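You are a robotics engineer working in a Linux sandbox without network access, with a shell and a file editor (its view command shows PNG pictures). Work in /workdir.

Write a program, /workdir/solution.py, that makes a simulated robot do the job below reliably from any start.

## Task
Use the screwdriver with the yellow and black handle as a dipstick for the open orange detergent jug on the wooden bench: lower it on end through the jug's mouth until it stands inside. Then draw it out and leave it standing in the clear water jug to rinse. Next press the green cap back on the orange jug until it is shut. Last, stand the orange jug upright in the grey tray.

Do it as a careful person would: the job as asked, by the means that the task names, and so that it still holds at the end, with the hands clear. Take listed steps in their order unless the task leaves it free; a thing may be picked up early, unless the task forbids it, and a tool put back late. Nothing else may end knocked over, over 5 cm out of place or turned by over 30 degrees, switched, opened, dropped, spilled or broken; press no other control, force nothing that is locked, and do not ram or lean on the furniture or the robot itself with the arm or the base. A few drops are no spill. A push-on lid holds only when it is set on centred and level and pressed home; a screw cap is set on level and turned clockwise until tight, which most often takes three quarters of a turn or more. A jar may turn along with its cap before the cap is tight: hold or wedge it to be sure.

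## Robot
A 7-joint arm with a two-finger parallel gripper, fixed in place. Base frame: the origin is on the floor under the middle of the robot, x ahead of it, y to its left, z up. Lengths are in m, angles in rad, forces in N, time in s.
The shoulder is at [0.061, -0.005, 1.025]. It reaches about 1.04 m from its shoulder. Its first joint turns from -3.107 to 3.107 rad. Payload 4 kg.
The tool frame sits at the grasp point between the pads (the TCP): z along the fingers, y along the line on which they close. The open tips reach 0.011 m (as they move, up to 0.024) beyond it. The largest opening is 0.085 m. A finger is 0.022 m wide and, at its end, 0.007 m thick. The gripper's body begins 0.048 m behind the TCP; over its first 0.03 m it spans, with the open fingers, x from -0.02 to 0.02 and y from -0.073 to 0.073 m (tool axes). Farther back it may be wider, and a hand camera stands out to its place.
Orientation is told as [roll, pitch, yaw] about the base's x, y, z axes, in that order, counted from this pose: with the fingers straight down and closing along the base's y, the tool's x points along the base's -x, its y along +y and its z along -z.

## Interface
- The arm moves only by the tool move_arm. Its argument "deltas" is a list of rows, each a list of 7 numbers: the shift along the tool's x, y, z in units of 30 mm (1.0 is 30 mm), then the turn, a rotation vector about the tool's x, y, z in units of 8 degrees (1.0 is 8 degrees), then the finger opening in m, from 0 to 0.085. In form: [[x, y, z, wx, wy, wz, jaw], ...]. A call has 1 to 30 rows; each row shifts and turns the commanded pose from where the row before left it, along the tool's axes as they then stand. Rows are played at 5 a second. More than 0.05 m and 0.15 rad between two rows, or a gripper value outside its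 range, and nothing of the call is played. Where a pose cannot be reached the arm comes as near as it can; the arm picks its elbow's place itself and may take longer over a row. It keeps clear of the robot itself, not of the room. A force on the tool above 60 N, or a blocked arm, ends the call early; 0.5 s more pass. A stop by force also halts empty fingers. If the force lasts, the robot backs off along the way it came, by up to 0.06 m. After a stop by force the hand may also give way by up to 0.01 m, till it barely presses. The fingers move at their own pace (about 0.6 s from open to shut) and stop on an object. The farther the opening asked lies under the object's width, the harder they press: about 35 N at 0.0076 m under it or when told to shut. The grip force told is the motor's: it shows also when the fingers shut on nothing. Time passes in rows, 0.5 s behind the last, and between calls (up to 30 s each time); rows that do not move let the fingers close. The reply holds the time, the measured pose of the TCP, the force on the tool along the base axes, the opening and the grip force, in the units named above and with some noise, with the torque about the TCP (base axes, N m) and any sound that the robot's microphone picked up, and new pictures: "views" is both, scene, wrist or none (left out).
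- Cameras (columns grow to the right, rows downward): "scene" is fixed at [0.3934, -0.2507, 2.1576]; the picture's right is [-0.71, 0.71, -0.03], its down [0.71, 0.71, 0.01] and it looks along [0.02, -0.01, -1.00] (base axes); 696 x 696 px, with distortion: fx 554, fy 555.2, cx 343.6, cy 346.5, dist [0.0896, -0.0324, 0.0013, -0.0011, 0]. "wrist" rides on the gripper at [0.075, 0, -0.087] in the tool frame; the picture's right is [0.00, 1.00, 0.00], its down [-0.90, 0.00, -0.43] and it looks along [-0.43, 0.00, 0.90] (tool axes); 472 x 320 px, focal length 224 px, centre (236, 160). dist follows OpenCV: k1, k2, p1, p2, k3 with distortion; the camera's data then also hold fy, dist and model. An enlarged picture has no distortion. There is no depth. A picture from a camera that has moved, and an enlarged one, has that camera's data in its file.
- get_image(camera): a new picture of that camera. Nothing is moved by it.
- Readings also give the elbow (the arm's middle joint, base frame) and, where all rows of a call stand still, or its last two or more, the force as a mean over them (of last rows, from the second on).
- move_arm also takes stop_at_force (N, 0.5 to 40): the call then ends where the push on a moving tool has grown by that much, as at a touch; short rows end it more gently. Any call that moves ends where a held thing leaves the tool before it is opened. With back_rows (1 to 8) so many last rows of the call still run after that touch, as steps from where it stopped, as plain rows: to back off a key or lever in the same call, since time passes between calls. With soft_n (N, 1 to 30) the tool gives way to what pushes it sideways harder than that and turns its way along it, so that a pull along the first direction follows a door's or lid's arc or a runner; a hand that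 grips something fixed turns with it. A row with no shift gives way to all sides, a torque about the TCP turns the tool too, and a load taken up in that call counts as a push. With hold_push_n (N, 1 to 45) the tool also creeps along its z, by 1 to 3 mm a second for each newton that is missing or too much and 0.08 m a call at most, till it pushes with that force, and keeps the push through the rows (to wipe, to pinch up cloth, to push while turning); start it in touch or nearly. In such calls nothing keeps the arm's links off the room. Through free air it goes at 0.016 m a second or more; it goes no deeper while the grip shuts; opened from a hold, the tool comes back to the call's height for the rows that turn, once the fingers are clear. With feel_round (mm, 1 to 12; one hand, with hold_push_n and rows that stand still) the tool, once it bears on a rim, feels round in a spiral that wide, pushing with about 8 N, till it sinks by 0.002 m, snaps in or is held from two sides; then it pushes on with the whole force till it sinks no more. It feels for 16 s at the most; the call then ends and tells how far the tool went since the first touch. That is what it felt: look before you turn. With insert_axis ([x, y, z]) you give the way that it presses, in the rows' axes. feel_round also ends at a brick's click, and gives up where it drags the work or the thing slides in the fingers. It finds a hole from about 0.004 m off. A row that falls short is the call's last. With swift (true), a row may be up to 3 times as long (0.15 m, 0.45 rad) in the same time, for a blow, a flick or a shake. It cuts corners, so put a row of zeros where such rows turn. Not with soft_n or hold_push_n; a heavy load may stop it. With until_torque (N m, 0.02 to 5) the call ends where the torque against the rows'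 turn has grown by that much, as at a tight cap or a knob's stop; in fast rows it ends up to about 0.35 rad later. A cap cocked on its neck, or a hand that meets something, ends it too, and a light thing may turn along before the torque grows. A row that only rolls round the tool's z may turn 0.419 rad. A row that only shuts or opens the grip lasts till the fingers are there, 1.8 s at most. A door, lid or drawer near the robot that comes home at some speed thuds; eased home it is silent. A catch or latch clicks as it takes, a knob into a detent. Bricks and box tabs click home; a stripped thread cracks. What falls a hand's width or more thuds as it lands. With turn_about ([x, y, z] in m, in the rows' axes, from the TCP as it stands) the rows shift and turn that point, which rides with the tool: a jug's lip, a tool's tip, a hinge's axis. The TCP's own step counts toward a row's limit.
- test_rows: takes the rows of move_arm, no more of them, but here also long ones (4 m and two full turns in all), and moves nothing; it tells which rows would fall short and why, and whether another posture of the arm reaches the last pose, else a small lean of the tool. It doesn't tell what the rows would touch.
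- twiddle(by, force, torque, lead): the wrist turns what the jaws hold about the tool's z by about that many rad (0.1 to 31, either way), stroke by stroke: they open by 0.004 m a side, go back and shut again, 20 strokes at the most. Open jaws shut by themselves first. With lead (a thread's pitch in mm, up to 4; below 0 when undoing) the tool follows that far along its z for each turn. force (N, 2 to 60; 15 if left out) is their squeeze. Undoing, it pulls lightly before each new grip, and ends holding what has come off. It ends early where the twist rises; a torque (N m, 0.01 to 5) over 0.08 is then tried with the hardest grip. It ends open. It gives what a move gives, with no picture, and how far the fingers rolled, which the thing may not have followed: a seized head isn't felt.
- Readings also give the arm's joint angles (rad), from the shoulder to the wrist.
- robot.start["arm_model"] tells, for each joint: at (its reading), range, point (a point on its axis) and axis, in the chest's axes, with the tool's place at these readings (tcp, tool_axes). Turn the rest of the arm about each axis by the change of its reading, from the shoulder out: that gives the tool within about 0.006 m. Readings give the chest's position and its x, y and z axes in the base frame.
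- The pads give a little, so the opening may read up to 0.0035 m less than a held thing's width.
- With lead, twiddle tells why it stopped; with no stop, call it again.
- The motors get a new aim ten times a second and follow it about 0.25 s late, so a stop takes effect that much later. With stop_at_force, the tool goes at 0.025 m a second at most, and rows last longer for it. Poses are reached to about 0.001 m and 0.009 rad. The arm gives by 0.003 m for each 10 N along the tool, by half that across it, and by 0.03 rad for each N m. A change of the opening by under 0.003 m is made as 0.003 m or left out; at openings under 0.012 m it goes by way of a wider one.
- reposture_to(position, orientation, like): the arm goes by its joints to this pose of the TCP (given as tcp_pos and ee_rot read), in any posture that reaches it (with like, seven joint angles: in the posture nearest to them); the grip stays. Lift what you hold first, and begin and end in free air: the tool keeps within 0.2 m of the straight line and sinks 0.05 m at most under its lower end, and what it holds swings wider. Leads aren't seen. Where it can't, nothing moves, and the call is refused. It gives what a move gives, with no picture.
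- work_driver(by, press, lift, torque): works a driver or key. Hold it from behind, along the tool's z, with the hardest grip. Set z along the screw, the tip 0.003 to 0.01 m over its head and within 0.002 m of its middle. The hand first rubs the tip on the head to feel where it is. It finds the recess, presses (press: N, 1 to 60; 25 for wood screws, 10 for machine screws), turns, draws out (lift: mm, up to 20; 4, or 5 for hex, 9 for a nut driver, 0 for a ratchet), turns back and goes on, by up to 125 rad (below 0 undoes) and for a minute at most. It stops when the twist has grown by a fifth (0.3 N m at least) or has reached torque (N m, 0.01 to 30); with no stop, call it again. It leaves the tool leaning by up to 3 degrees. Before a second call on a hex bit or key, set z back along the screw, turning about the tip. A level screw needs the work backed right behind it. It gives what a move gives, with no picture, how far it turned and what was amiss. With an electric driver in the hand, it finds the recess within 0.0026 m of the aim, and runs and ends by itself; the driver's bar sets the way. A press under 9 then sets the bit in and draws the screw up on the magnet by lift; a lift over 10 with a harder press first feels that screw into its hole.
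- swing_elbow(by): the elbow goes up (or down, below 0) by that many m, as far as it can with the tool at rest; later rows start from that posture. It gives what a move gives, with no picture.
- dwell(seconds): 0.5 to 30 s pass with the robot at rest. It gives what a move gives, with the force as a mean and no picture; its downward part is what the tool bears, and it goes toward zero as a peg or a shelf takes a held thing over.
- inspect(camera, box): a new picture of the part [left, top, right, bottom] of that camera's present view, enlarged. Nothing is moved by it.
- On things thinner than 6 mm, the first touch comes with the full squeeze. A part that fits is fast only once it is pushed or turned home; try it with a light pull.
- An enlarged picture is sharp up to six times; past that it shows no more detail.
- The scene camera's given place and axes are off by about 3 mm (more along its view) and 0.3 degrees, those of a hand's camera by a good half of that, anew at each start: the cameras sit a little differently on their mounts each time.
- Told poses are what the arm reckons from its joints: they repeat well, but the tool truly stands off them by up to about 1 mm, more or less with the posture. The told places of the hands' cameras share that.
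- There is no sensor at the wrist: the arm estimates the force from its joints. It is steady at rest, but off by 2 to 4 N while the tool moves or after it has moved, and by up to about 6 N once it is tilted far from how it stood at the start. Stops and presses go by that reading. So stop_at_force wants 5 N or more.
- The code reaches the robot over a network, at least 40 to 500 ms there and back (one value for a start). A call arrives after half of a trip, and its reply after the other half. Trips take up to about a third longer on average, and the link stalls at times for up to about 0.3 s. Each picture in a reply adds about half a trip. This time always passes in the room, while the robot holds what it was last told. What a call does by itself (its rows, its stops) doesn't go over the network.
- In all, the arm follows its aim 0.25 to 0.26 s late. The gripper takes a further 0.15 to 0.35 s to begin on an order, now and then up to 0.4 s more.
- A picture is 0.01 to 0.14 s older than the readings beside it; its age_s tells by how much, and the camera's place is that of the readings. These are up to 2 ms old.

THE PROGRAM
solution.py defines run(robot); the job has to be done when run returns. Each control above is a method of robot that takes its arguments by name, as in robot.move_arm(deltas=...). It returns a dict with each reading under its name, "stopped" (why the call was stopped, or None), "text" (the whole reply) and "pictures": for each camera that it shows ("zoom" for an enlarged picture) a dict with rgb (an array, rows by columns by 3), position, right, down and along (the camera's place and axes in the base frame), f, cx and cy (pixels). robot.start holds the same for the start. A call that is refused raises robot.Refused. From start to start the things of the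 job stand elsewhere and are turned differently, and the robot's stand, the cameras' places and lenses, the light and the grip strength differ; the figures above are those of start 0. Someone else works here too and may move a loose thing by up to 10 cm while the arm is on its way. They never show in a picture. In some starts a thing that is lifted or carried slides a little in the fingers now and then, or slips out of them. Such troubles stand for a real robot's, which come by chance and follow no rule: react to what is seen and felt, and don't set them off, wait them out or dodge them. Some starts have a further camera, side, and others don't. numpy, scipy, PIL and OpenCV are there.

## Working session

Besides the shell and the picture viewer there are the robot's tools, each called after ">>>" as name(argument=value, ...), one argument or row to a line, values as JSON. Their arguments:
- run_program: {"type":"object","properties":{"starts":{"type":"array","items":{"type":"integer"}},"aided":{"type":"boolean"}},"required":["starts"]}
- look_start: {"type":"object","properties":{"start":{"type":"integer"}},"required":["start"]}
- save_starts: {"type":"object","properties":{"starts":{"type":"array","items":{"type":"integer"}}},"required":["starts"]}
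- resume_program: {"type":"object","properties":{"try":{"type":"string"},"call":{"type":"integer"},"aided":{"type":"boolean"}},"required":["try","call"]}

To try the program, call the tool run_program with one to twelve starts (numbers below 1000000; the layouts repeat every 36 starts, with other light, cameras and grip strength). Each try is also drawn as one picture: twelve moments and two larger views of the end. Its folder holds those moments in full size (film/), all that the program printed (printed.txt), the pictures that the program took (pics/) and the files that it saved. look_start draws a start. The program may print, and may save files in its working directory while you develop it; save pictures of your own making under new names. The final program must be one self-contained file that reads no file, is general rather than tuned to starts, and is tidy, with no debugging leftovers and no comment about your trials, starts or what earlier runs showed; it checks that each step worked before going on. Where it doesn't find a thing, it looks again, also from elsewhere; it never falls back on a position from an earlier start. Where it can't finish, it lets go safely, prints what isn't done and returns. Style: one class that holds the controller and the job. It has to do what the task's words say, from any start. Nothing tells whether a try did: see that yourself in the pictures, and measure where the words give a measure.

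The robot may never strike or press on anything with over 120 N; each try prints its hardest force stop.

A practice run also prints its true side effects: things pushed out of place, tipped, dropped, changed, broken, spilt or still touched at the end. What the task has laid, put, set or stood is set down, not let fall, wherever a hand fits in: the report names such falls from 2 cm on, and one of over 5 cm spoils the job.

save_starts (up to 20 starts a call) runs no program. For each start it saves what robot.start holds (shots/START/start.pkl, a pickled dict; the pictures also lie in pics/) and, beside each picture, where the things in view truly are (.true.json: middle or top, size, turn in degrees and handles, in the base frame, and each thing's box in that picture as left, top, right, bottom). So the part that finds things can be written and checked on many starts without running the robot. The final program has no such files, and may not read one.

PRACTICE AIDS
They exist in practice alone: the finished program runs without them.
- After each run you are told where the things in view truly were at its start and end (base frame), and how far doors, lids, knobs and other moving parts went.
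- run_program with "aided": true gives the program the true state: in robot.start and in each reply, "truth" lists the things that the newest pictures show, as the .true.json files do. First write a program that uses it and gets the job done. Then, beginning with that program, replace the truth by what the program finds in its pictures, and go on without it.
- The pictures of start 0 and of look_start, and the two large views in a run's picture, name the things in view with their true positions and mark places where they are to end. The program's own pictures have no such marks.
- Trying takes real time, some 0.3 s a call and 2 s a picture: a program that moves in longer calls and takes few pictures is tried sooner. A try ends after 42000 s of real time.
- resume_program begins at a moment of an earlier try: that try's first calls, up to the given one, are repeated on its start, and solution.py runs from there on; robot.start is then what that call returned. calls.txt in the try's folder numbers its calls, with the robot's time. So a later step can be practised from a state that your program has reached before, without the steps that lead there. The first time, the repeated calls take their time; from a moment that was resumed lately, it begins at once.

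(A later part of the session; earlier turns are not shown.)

```bash
cd /workdir && sed -n 860,1398p solution.py
```

```text
        merit, pose = max(fits, key=lambda fit: fit[0], default=(0, None))
        if merit > least:
            if name == WATER:
                pose = self.centre_on_edges(self.unhidden(views, name, pose), pose)
            if DRIVER in self.things and self.driver_stands_in() == name:
                self.things[DRIVER][:2] += (pose - last)[:2]
            if name == CAP and pose[2] == TOP and self.looks_hollow(views, pose):
                pose = rested(CAP, pose + np.pi * np.eye(5)[4])
            self.things[name] = pose
        return merit > least

    def fit(self, views, name, pose):
        """The best pose near this one, and its merit; little seen or oddly placed counts less."""
        views = self.unhidden(views, name, pose)
        if name != CAP or on_end(pose):
            sideways = np.r_[0.008 * heading(pose[3] + np.pi / 2), 0, 0]
            steps = np.vstack([SLIDE, TURN, TURN + sideways, TURN - sideways])
        else:
            steps = np.vstack([SLIDE, LIFT]) if pose[2] > TOP + SEAT / 2 else SLIDE
        pose = self.refine(views, name, pose, steps)
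        inward = self.on_bench(middle_of(name, pose))[0]
        astray = max(0.015 - inward, inward - 0.31, 0)
        enough = 0.12 if name == JUG and self.shut else 0.33  # the cap hides most of its jug
        seen = min(1, self.share_seen(views, name, pose) / enough)
        return seen * self.match(views, name, pose) - 10 * astray, pose

    def centre_on_edges(self, views, pose):
        """Shifts the clear jug onto its two edges; its colour alone places it only roughly."""
        shifts = block(*2 * [np.arange(-0.018, 0.0185, 0.001)])
        ring, contrast = heading(np.radians(np.arange(0, 360, 4))), 0
        for view, (height, radius) in itertools.product(views, WATER_EDGES):
            light = np.log(view['rgb'].astype(np.float32).mean(2) + 10)
            middles = pose[:3] + shifts[:, None] + height * UP
            inner, outer = (self.sample(view, light, middles + (radius + side) * ring)
                            for side in (-0.001, 0.001))
            seen = self.sample(view, view['seen'], middles + radius * ring)
            contrast += (seen * np.minimum(np.abs(inner - outer), 0.16)).sum(1)
        return self.refine(views, WATER, pose + np.r_[shifts[np.argmax(contrast)], 0, 0], TURN)

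    def standing_fits(self, views):
        """The screwdriver standing in a jug: its lean follows from where the butt is."""
        jugs = [self.things[jug] for jug in (JUG, WATER) if jug in self.things]
        for pose in self.search(views, BUTT) if jugs else []:
            pose = self.refine(views, BUTT, pose, SLIDE)
            jug = min(jugs, key=lambda jug: apart(jug, pose))
            if apart(jug, pose) < 0.1:
                x, y = (pose - jug)[:2]
                lean = np.arcsin((np.hypot(x, y) + TIP_OFFSET) / LENGTH)
                pose[2:] = TOP + FLOOR + LENGTH * np.cos(lean), np.arctan2(y, x), np.pi / 2 - lean
                pose = self.refine(views, BUTT, pose, SLIDE / 2)
                merit = 2 * self.match(views, BUTT, pose) - 0.4  # on the scale of whole fits
                yield merit + min(self.match(views, DRIVER, pose, 'black'), 0), pose

    def side_fits(self, views, poses):
        """The cap lying on its side at these places."""
        for x, y, *_ in poses:
            turned = [rested(CAP, np.r_[(x, y, 0) + CAP_HEIGHT / 2 * heading(a), a, np.pi / 2])
                      for a in np.arange(0, np.pi, 0.2)]
            merit, pose = self.fit(views, CAP, self.best(views, CAP, turned))
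            yield merit - 0.1, pose

    def looks_hollow(self, views, pose):
        """Whether the cap shows the dark ring of its inside."""
        view = min(views, key=lambda view: apart(view['position'], pose))
        rings = np.arange(0.016, 0.0315, 0.001)[:, None, None] * heading(np.arange(0, 6.2, 0.2))
        colours = self.sample(view, view['rgb'], pose[:3] + CAP_HEIGHT * UP + rings)
        light = np.log(colours.mean(2) + 10)
        return np.percentile(light[:3].mean(0) - light[8:].min(0), 25) > 0.14

    def search(self, views, name, raised=0):
        """Rough poses of a thing, from the patches of its colour anywhere on the bench."""
        colour, height, radius, origin = PATCH[name]
        xs, ys = np.arange(-0.04, 0.4, 0.005), np.arange(-0.52, 0.52, 0.005)
        grid = place(self.bench, block(xs, ys, [height + raised])).reshape(len(xs), len(ys), 3)
        votes = count = 0
        for view in views:
            votes += self.sample(view, np.maximum(view['evidence'][..., CODE[colour]], 0), grid)
            count += self.sample(view, view['seen'], grid)
        votes = cv2.GaussianBlur(votes / np.maximum(count, 1), (0, 0), radius / 0.005,
                                 borderType=cv2.BORDER_CONSTANT)
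        peaks = (votes == cv2.dilate(votes, np.ones((5, 5)))) & (votes > 0.15)
        poses = []
        for x, y, _ in grid[peaks][np.argsort(-votes[peaks])[:6]]:
            pose = np.array([x, y, TOP + origin + raised, 0, np.pi / 2 if name == BUTT else 0])
            if name not in (CAP, BUTT):
                clear = self.unhidden(views, name, pose)
                for rounds in (2, 0):
                    turned = pose + np.outer(np.radians(np.arange(0, 360, 7.5)), np.eye(5)[3])
                    pose = self.best(clear, name, turned)
                    pose = self.refine(clear, name, pose, np.vstack([SLIDE, TURN]), rounds)
            poses.append(pose)
        return poses

    def fit_held(self, view):
        """Measures how the screwdriver or the cap sits in the fingers; a jug goes with its cap."""
        if not self.held:
            return
        name = CAP if CAP in self.held else DRIVER
        pose, side = carried(self.pose, self.held[name]), tool_axes(self.pose)[:, 1]
        sight = (pose[:3] - view['position']) / np.linalg.norm(pose[:3] - view['position'])
        shifts = 0.002 * np.c_[[side, np.cross(sight, side), 2 * sight], np.zeros((3, 2))]
        if name == CAP:
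            pose = self.refine([view], CAP, pose, shifts, 5)
            pitch = np.r_[0.002 * heading(pose[3]), 0, 0.05]
            tipped = self.refine([view], CAP, pose, np.vstack([shifts, pitch]), 5)
            if abs(tipped[4] - pose[4]) > 0.08:  # less can't be told from none
                pose = tipped
        else:
            pose = self.best([view], BUTT, pose + np.outer(np.arange(-12, 13), shifts[1]))
            for _ in range(2):
                pose = self.aim_at_collar(view, self.refine([view], BUTT, pose, shifts, 5))
        if self.match([view], BUTT if name == DRIVER else CAP, pose, PATCH[name][0]) < 0.1:
            raise RuntimeError(f'the {name} is not seen in the fingers')
        hold = hold_on(self.pose, pose)
        if JUG in self.held:
            self.held[JUG][:3] += (hold - self.held[CAP])[:3]
        self.held[name] = hold

    def aim_at_collar(self, view, butt):
        """Tilts the held screwdriver about its butt till its yellow collar is where it is seen."""
        label, box = self.render(view, BUTT, butt)
        evidence, codes = view['evidence'].copy(), np.arange(len(COLOURS))
        evidence[box][cv2.dilate(label, np.ones((9, 9))) > 0] = 0
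        collar = np.maximum(evidence, -0.2) * (codes == CODE['yellow'])
        handle = collar + evidence * (codes == CODE['black'])
        side, pitch = np.r_[tool_axes(self.pose)[:, 1], 0, 0], np.eye(5)[4]
        tilted = butt + np.outer(np.arange(-0.7, 0.7, 0.01), pitch)
        pose = self.best([dict(view, evidence=handle)], DRIVER, tilted)
        views = [dict(view, evidence=collar)]
        pose = self.refine(views, DRIVER, pose, np.array([0.002 * side, 0.02 * pitch]), 3)
        if self.score(views, DRIVER, pose) < 60:
            return butt
        self.skew = (pose - butt) @ side / COLLAR
        return np.r_[butt[:4], pose[4]]

    def is_below(self, view, jug):
        """Whether the jug shows through the gap between the fingers."""
        views = self.unhidden([view], jug, self.things[jug])
        return self.match(views, jug, self.things[jug], PATCH[jug][0]) > SURE_MATCH[jug]

    # ---- Pictures ----

    def shoot(self):
        picture = self.play([[0] * 6 + [self.jaw]], views='wrist')['pictures']['wrist']
        self.rebase()
        self.check_grip()
        return dict(picture, position=picture['position'] + tool_axes(self.pose) @ self.mount,
                    opening=self.reading['grip_width'],
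                    held={name: carried(self.pose, hold) for name, hold in self.held.items()})

    def look(self):
        return self.prepare(self.shoot())

    @staticmethod
    def chroma(rgb):
        log = np.log(cv2.GaussianBlur(rgb.astype(np.float32), (0, 0), 0.7) + 4)
        return log[..., :2] - log[..., 1:]

    def gauge_colours(self, rgb):
        """Takes the wood's colour from a picture that has the bench across its upper middle."""
        patch = rgb[60:170, 100:380]
        self.wood = np.median(patch, (0, 1))
        self.wood_tint = np.median(self.chroma(patch)[patch[..., 0] <= GLARE], 0)

    def colour_evidence(self, rgb):
        """The evidence for each colour at each pixel, from -1 to 1."""
        a, b = np.moveaxis(self.chroma(rgb) - self.wood_tint, 2, 0)  # red to green, green to blue
        light = cv2.GaussianBlur(rgb.mean(2), (0, 0), 0.7) / self.wood.mean()
        pale, tint = -0.6 * a - 0.8 * b, 0.8 * a - 0.6 * b
        neutral = np.minimum((0.17 - np.abs(tint)) / 0.05, (0.62 - pale) / 0.08)
        label = np.minimum(np.minimum((pale - 0.2) / 0.1, neutral), 0)  # neither for nor against
        # Glare hides how red a pixel is; there yellow is told from orange by being brighter.
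        glare = rgb[..., 0] > GLARE
        red = np.where(glare, np.maximum(a, 0), a)
        bright = (rgb / self.wood * (0, 1, 1.6)).max(2)
        washed = np.minimum((rgb[..., 1] - 250.0) / 4, (240.0 - rgb[..., 2]) / 20)
        yellow = np.min([(b - red - 0.17) / 0.1, (0.17 * b - a - 0.045 - 0.06 * glare) / 0.05,
                         (b + 0.1) / 0.1, (red + 0.3) / 0.08,
                         np.where(glare, np.maximum(bright - 1.45, 0) / 0.2, 1)], 0)
        orange = np.minimum((0.3 * red + b - 0.16) / 0.1, (red + 0.15) / 0.05)
        wood = np.maximum(0.085 - np.hypot(red, b), 0) / 0.03
        tests = dict(
            none=[0 * a], blank=[0 * a], orange=[np.maximum(orange, label)],
            yellow=[np.maximum(yellow, washed)], steel=[(pale - 0.15) / 0.1, neutral],
            black=[(pale - 0.15) / 0.1, neutral, (1.02 - light) / 0.17],
            green=[(-tint - 0.13) / 0.08, (pale - 0.2) / 0.15],
            blue=[(pale - 0.55) / 0.15, (tint + 0.2) / 0.08], water=[(pale - 0.12) / 0.08, neutral],
            grey=[(pale - 0.2) / 0.12, neutral], wood=[wood], other=[-wood])
        evidence = np.dstack([np.min(tests[colour], 0) for colour in COLOURS])
        return np.clip(evidence, -1, 1).astype(np.float32)

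    def prepare(self, shot):
        """Adds to a picture the evidence for each colour, and where the hand leaves it free."""
        seen = np.ones(shot['rgb'].shape[:2], np.uint8)
        seen[305:, 172:300] = 0
        wide, narrow = FINGER_OUTLINE
        finger = wide + (narrow - wide) * (OPEN - shot['opening']) / 0.052
        for outline in (finger, finger * (-1, 1) + (472, 0)):
            cv2.fillPoly(seen, [outline.astype(np.int32)], 0)
        seen = cv2.erode(seen, np.ones((5, 5)))
        return dict(shot, seen=seen, evidence=self.colour_evidence(shot['rgb']) * seen[..., None])

    def unhidden(self, views, name, pose):
        """The views without what is hidden by things that are held or stand taller."""
        def top(name, pose):
            return place(pose, np.array(BULK[name])[:, :3])[:, 2].max()

        height, result = top(name, pose), []
        taller = {other: at for other, at in self.resting().items() if top(other, at) > height}
        for view in views:
            cover = np.zeros_like(view['seen'])
            for other, at in {**taller, **view['held']}.items():
                if other != name:
                    label, box = self.render(view, other, at)
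                    cover[box] |= label
            free = cv2.dilate(cover, np.ones((11, 11))) == 0
            result.append(dict(view, seen=view['seen'] * free,
                               evidence=view['evidence'] * free[..., None]))
        return result

    @staticmethod
    def project(view, points):
        axes = np.array([view['right'], view['down'], view['along']])
        ray = (points - view['position']) @ axes.T
        return (ray[..., :2] / np.maximum(ray[..., 2:], 0.02) * view['f']
                + (view['cx'] - 0.5, view['cy'] - 0.5))

    def sample(self, view, image, points):
        """An image's values where a view shows this grid of points; zero outside the picture."""
        at = self.project(view, points).astype(np.float32)
        return cv2.remap(image, at, None, cv2.INTER_LINEAR)

    def render(self, view, name, pose):
        """A thing's colour codes, drawn into the box of the picture that holds it."""
        axes = thing_axes(pose).T
        parts = [(colour, pose[:3] + points @ axes) for colour, points in PARTS[name]]
        parts.sort(key=lambda part: (part[0] != 'water',
                                     -np.linalg.norm(part[1].mean(0) - view['position'])))
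        hulls = [cv2.convexHull(self.project(view, points).astype(np.float32))[:, 0]
                 for _, points in parts]
        corners, size = np.vstack(hulls), np.array(view['seen'].shape[::-1])
        low = np.clip(corners.min(0) - 8, 0, size - 1).astype(int)
        high = np.clip(corners.max(0) + 9, low + 1, size).astype(int)
        label = np.zeros((high - low)[::-1], np.uint8)
        for (colour, _), hull in zip(parts, hulls):
            out = hull - hull.mean(0)  # drawing adds half a pixel all round
            hull = hull - 0.5 * out / np.maximum(np.hypot(*out.T), 0.5)[:, None]
            sixteenths = ((hull - low) * 16).round().astype(np.int32)
            cv2.fillConvexPoly(label, sixteenths, CODE[colour], cv2.LINE_8, 4)
        return label, np.s_[low[1]:high[1], low[0]:high[0]]

    def score(self, views, name, pose):
        total = 0
        for view in views:
            label, box = self.render(view, name, pose)
            evidence = np.take_along_axis(view['evidence'][box], label[..., None], 2)[..., 0]
            total += (evidence * WEIGHTS[label]).sum()
        return total

    def best(self, views, name, poses):
        return max(poses, key=lambda pose: self.score(views, name, pose))

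    def refine(self, views, name, pose, steps, rounds=6):
        best = self.score(views, name, pose)
        for size in 0.5 ** np.arange(rounds):
            for _ in range(8):
                before = best
                for step in np.vstack([steps, -steps]) * size:
                    score = self.score(views, name, pose + step)
                    if score > best:
                        best, pose = score, pose + step
                if best == before:
                    break
        return pose

    def match(self, views, name, pose, only=None):
        """How well each colour of a thing is borne out, and ends at its outline: 1 at best."""
        hits, areas = np.zeros((2, len(COLOURS)))
        halo_colour, halo_weight = HALO[name]
        spill, ring = 0, 1
        for view in views:
            label, box = self.render(view, name, pose)
            evidence, seen = view['evidence'][box], view['seen'][box]
            own = np.take_along_axis(evidence, label[..., None], 2)
            hits += np.bincount(label.ravel(), own.ravel(), len(hits))
            areas += np.bincount(label.ravel(), seen.ravel(), len(hits))
            halo = ((cv2.dilate(label, np.ones((15, 15))) > 0)
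                    & (cv2.dilate(label, np.ones((5, 5))) == 0) & (seen > 0))
            spill += np.maximum(evidence[..., CODE[halo_colour]][halo], 0).sum()
            ring += halo.sum()
        shares = (hits - 10) / (areas + 10)
        if only:
            return shares[CODE[only]]
        plain = [CODE[colour] for colour in dict(PARTS[name]) if colour not in ('blank', 'steel')]
        shaft = hits[CODE['steel']] / (areas[CODE['steel']] + 20)
        return shares[plain].mean() + 0.2 * shaft - halo_weight * spill / ring

    def share_seen(self, views, name, pose):
        points = place(pose, np.vstack([points for _, points in PARTS[name]]))
        return max(self.sample(view, view['seen'], points[None]).mean() for view in views)

    # ---- Planning ----

    def on_bench(self, points):
        return (points - self.bench[:3]) @ thing_axes(self.bench)

    def hazard(self, poses):
        """How bad it would be to lose the load there: near an edge, high up or over the tray."""
        if not self.held:
            return np.zeros(poses.shape[:-1])
        load = poses[..., :3] + tool_axes(poses) @ self.load_balls(self.held)[:, :3].mean(0)
        inward, aside, height = np.moveaxis(self.on_bench(load), -1, 0)
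        fall = np.abs(height - 0.11 * (JUG in self.held))
        edge = np.maximum(np.min([inward, 0.36 - inward, 0.52 - np.abs(aside)], 0), 0)
        over_tray = apart(load, self.things[TRAY]) < 0.11
        return np.exp(-edge / (0.01 + 0.25 * fall)) + fall + 0.4 * over_tray

    def burden(self, a, b):
        """The length of the way between two poses, counted longer for its hazard."""
        return span(a, b) * (1 + 12 * self.hazard(np.linspace(a, b, 7)).mean(0))

    def load_balls(self, held):
        balls = [np.zeros((0, 4))]
        for name, hold in held.items():
            tool = np.array([0, 0, 0, 0, -hold[4]])
            bulk = np.array(BULK[name])
            centres = place(carried(tool, hold), bulk[:, :3]) @ tool_axes(tool)
            balls.append(np.c_[centres, bulk[:, 3]])
        return np.vstack(balls)

    def clearance(self, poses, skip=(), low=False, held=None):
        """The room round the arm and its load at each pose; below zero where it can't be taken.

        Things in skip are left out; with low, the fingers and the load may be at the bench.
        """
        axes, half = tool_axes(poses), self.reading['grip_width'] / 2
        finger = [(half + 0.002, 0.008, 0.011), (half + 0.004, -0.012, 0.012),
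                  (0.028 + 0.6 * half, -0.035, 0.02), (0.04 + 0.3 * half, -0.065, 0.02)]
        load = self.load_balls(self.held if held is None else held)
        working = np.vstack([load, [(0, side * y, z, r) for side in (-1, 1) for y, z, r in finger]])
        balls = np.vstack([working, HAND_BALLS])
        wrist, elbow, reach = self.arm_at(poses)
        centres = np.concatenate([poses[:, None, :3] + balls[:, :3] @ axes.swapaxes(1, 2),
                                  np.linspace(elbow, wrist, 4, endpoint=False, axis=1)], 1)
        local = self.on_bench(centres)[:, :, None]
        outside = np.maximum(FURNITURE[:, 0::2] - local, local - FURNITURE[:, 1::2])
        gaps = np.linalg.norm(np.maximum(outside, 0), axis=-1) + np.minimum(outside.max(-1), 0)
        gaps[:, :len(working), :3] += 0.1 * low
        gaps = gaps.min(-1)
        centres[:, :len(load), 2] -= SAG
        obstacles = [np.array(self.bumps)] if self.bumps else []
        for name, pose in self.resting().items():
            if name not in skip:
                bulk = np.array(BULK[name])
                obstacles.append(np.c_[place(pose, bulk[:, :3]), bulk[:, 3] - self.leeway])
        for bulk in obstacles:
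            away = centres[:, :, None] - bulk[:, :3]
            away[..., 2] = np.maximum(away[..., 2], 0)
            gaps = np.minimum(gaps, (np.linalg.norm(away, axis=-1) - bulk[:, 3]).min(-1))
        gaps = (gaps - np.r_[balls[:, 3], [0.06] * 4]).min(1)
        return np.minimum(gaps, reach + np.where(reach < 0, -0.05, 0.03))

    @staticmethod
    def arm_at(poses):
        """The wrist, the elbow at its highest, and the margin to the arm's limits."""
        fingers = tool_axes(poses)[..., 2]
        wrist = poses[:, :3] - HAND * fingers
        length = np.linalg.norm(wrist - SHOULDER, axis=1, keepdims=True)
        along = (wrist - SHOULDER) / length
        across = UP - along * along[:, 2:]
        across /= np.linalg.norm(across, axis=1, keepdims=True)
        out = (UPPER_ARM ** 2 - FOREARM ** 2 + length ** 2) / (2 * length)
        out = np.clip(out, -UPPER_ARM, UPPER_ARM)
        elbow = SHOULDER + out * along + np.sqrt(UPPER_ARM ** 2 - out ** 2) * across
        bend = np.arccos(np.clip(((wrist - elbow) * fingers).sum(1) / FOREARM, -1, 1))
        twist = np.abs(poses[:, 3] - bearing(wrist))
        return wrist, elbow, np.min([0.725 - length[:, 0], length[:, 0] - 0.26, 0.2 * (1.98 - bend),
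                                     0.2 * (2.8 - twist), apart(wrist, SHOULDER) - 0.12], 0)

    def sweep(self, path, skip=(), low=True):
        poses = [np.linspace(a, b, int(span(a, b) / 0.012) + 2) for a, b in zip(path, path[1:])]
        return self.clearance(np.vstack(poses or path), skip, low)

    def choose(self, paths, costs, skip=(), low=False):
        """The best of these paths, by their cost and the room along them."""
        best, best_cost = None, np.inf
        for i in np.argsort(costs):
            if costs[i] > best_cost:
                break
            cost = costs[i] + crowding(self.sweep(paths[i], skip, low).min())
            if cost < best_cost:
                best, best_cost = paths[i], cost
        if best is None:
            raise RuntimeError('no pose of the arm has room')
        return best

    def route(self, goal, skip=()):
        """A way to the goal: straight, or where ways that grow from both its ends meet."""
        start = self.pose
        ends = self.clearance(np.array([start, goal]), skip) - 0.004

        def is_free(a, b):  # less than the margin will do near an end that has less
            poses = np.linspace(a, b, int(span(a, b) / 0.012) + 2)
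            needed = np.minimum(ends[0] + 0.05 * span(start, poses),
                                ends[1] + 0.05 * span(goal, poses))
            return (self.clearance(poses, skip) >= np.minimum(needed, MARGIN)).all()

        def shortened(way):
            for i, j in itertools.combinations(range(len(way)), 2):
                part = np.array(way[i:j + 1])
                limit = 1.1 * self.burden(part[:-1], part[1:]).sum()
                if j > i + 1 and self.burden(way[i], way[j]) < limit and is_free(way[i], way[j]):
                    return shortened(way[:i + 1] + way[j:])
            return way

        if not self.held and is_free(start, goal):
            return [goal]
        trees = [[start]], [[goal]]
        for via in self.detours(goal, skip):
            joined = []
            for tree in trees:
                nearest = sorted(tree[1:], key=lambda way: span(way[-1], via))[:2]
                way = next((way for way in tree[:1] + nearest if is_free(way[-1], via)), None)
                if way:
                    tree.append(way + [via])
                    joined.append(way)
            if len(joined) == 2:
                return shortened(joined[0] + [via] + joined[1][::-1])[1:]
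        raise RuntimeError('no clear way for the arm')

    def detours(self, goal, skip):
        """Free poses to pass through, roughly the best first."""
        start, count = self.pose, 2000
        spread = [0.08, 0.08, 0.12 * (JUG not in self.held), 0.3, 0.3 * (not self.level)]
        noise = self.random.normal(0, spread, (count, 5)) * self.random.uniform(0, 1.5, (count, 1))
        vias = start + (goal - start) * self.random.uniform(size=(count, 5)) + noise
        vias = np.vstack([start, vias[self.clearance(vias, skip) >= MARGIN]])
        vias = vias[np.argsort(self.burden(start[None], vias) + self.burden(vias, goal[None]))]
        lifts = [end + height * RISE for height in (0.05, 0.1, 0.16, 0.24) for end in (start, goal)]
        return [*vias[:100], start, *lifts, *vias[100::2]]

    # ---- Moving ----

    def play(self, rows, views='none', **options):
        return self.note(self.robot.move_arm(deltas=rows, views=views, **options))

    def note(self, reading):
        """Keeps a reply. The cap is heard to snap as it shuts, and to pop as it opens."""
        self.reading = reading
        for sound in re.findall(r'snap|pop', ' '.join(re.findall(r'heard:.*', reading['text']))):
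            self.shut = sound == 'snap'
        return reading

    def rebase(self):
        """Takes the measured pose as the one that the next rows start from."""
        self.axes = Rotation.from_euler('xyz', self.reading['ee_rot']).as_matrix() * (-1, 1, -1)
        turn = wrap(np.arctan2(self.axes[0, 1], -self.axes[1, 1]) - self.pose[3])
        tilt = np.arctan2(self.axes[2, 0], -self.axes[2, 2])
        self.pose = np.r_[self.reading['tcp_pos'], self.pose[3] + turn, tilt]

    def move(self, *goals, step=0.03, **options):
        """Goes straight through these poses. False where a wanted touch or the reach ends it."""
        path = []
        for a, b in zip((self.pose,) + goals, goals):
            rows = max(np.linalg.norm((b - a)[:3]) / step, np.hypot(*(b - a)[3:]) / (3.7 * step), 1)
            path += list(np.linspace(a, b, int(np.ceil(rows)) + 1)[1:])
        for first in range(0, len(path), 30):
            rows = []
            for pose in path[first:first + 30]:
                shift = (pose - self.pose)[:3] @ self.axes / 0.03
                turn = Rotation.from_matrix(self.axes.T @ tool_axes(pose)).as_rotvec()
                rows.append(np.r_[shift, turn / np.radians(8), self.jaw].tolist())
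                self.pose, self.axes = pose, tool_axes(pose)
            stopped = self.play(rows, **options)['stopped']
            short = 'out of reach' in self.reading['text']
            if stopped or short:
                self.rebase()
            self.check_grip()
            if stopped and 'as much as was asked' not in stopped:
                raise RuntimeError(f'the arm was {stopped}')
            if stopped or short and span(self.pose, pose) > 0.012:
                return False
        return True

    def feel(self, goal, force, step=0.005):
        return self.move(goal, step=step, stop_at_force=force)

    def lower(self, goal, force=8):
        if not self.feel(goal, force):
            raise RuntimeError('the hand met something on its way')

    def settle(self, goal):
        """Goes to a pose and makes up for what the arm falls short of it."""
        self.move(goal, step=0.012)
        self.play([[0] * 6 + [self.jaw]])
        self.rebase()
        self.move(goal)

    def travel(self, goal, skip=()):
        step = 0.012 if JUG in self.held else 0.02 if self.held else 0.03
        for _ in range(3):
            arrived = self.move(*self.route(goal, skip), step=step)
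            self.keep_elbow_up()
            if arrived:
                if np.linalg.norm(self.reading['tcp_pos'] - goal[:3]) > 0.003:
                    self.settle(goal)
                return
        raise RuntimeError('the arm is at the end of its reach')

    def keep_elbow_up(self):
        """Raises the elbow and, where there is room, takes the twists out of the arm."""
        wrist, elbow, _ = self.arm_at(self.pose[None])
        sag = elbow[0, 2] - self.reading['elbow'][2]
        if sag > 0.008:
            self.note(self.robot.swing_elbow(by=float(min(sag + 0.01, 0.4))))
        _, lean, _, *rest = self.reading['joint angles']
        (rolled, backward), turn = self.twists(), float(bearing(wrist[0]))
        backward &= self.pose[2] > TOP + 0.38 and not self.held
        if backward:
            rest[1:] = 0, -rest[2], float(self.pose[3] - turn)
        if (backward or rolled and abs(lean) < 0.35) and self.clearance(self.pose[None]) > 0.09:
            with contextlib.suppress(self.robot.Refused):
                self.note(self.robot.reposture_to(position=self.reading['tcp_pos'],
                                                  orientation=self.reading['ee_rot'],
                                                  like=[turn, 0, 0, *rest]))
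                self.rebase()

    def twists(self):
        """Whether the upper arm is rolled over, and the wrist bent backward, near joints' ends."""
        angles = self.reading['joint angles']
        return abs(angles[2]) > 1.3, angles[5] < 0

    def grip(self, opening):
        self.jaw = opening
        return self.play([[0] * 6 + [opening]])['grip_width']


def run(robot):
    DetergentJob(robot).run()
```

```bash
cd /workdir && cat dev/chk.py && cd dev && python3 chk.py 059; ls -la /workdir/viz/s.jpg; grep -h "" /workdir/runs/059_start*/printed.txt
```

```text
"""chk.py RUN : per start, the picture after the dip and the last looks at tray and water jug"""
import sys,glob,json,cv2,numpy as np
rows=[]
for d in sorted(glob.glob(f'/workdir/runs/{sys.argv[1]}_start*'),key=lambda d:int(d.split('start')[1])):
    fs=sorted(glob.glob(d+'/pics/*_wrist.json')); cams=[json.load(open(f)) for f in fs]
    def im(i): return cv2.imread(fs[i][:-4]+'png')
    dip=next((i for i,c in enumerate(cams) if 1.19<c["position"][2]<1.27 and -.93<c["along"][2]<-.72),0)
    def crop(a,test):
        h=cv2.cvtColor(a,cv2.COLOR_BGR2HSV).astype(int); m=cv2.GaussianBlur(test(h).astype(np.float32)[:215],(0,0),7); m[:,:70]=0; m[:,420:]=0
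        y,x=np.unravel_index(m.argmax(),m.shape); x=np.clip(x,85,387); y=np.clip(y+15,85,235); return a[y-85:y+85,x-85:x+85]
    t=np.hstack([im(dip)[95:265,151:321],crop(im(-3),lambda h:(h[...,0]>60)&(h[...,0]<98)&(h[...,1]>50)),im(-1)[40:210,220:390]]).copy()
    cv2.putText(t,d.split('start')[1],(4,16),0,.6,(0,0,0),4); cv2.putText(t,d.split('start')[1],(4,16),0,.6,(255,255,255),1); rows.append(np.pad(t,((2,2),(4,4),(0,0))))
cv2.imwrite('/workdir/viz/s.jpg',np.vstack([np.hstack(rows[i:i+3]) for i in range(0,len(rows),3)]))
-rw-r--r-- 1 agent agent 434226 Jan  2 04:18 /workdir/viz/s.jpg
Trouble: the jug has slid in the fingers
Trouble: the screwdriver slipped from the fingers
Trouble: the screwdriver slipped from the fingers
Trouble: the screwdriver slipped from the fingers
Trouble: the screwdriver slipped from the fingers
```

View /workdir/viz/s.jpg

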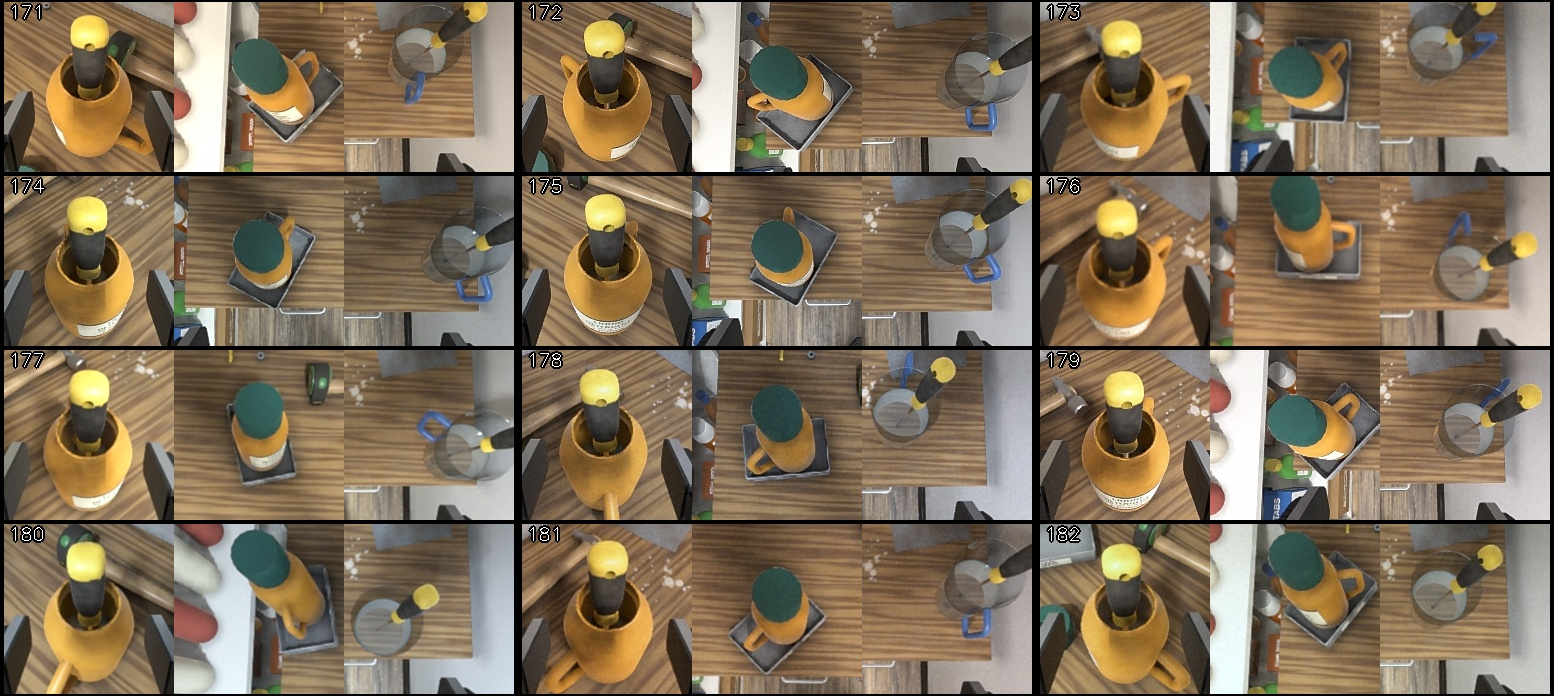

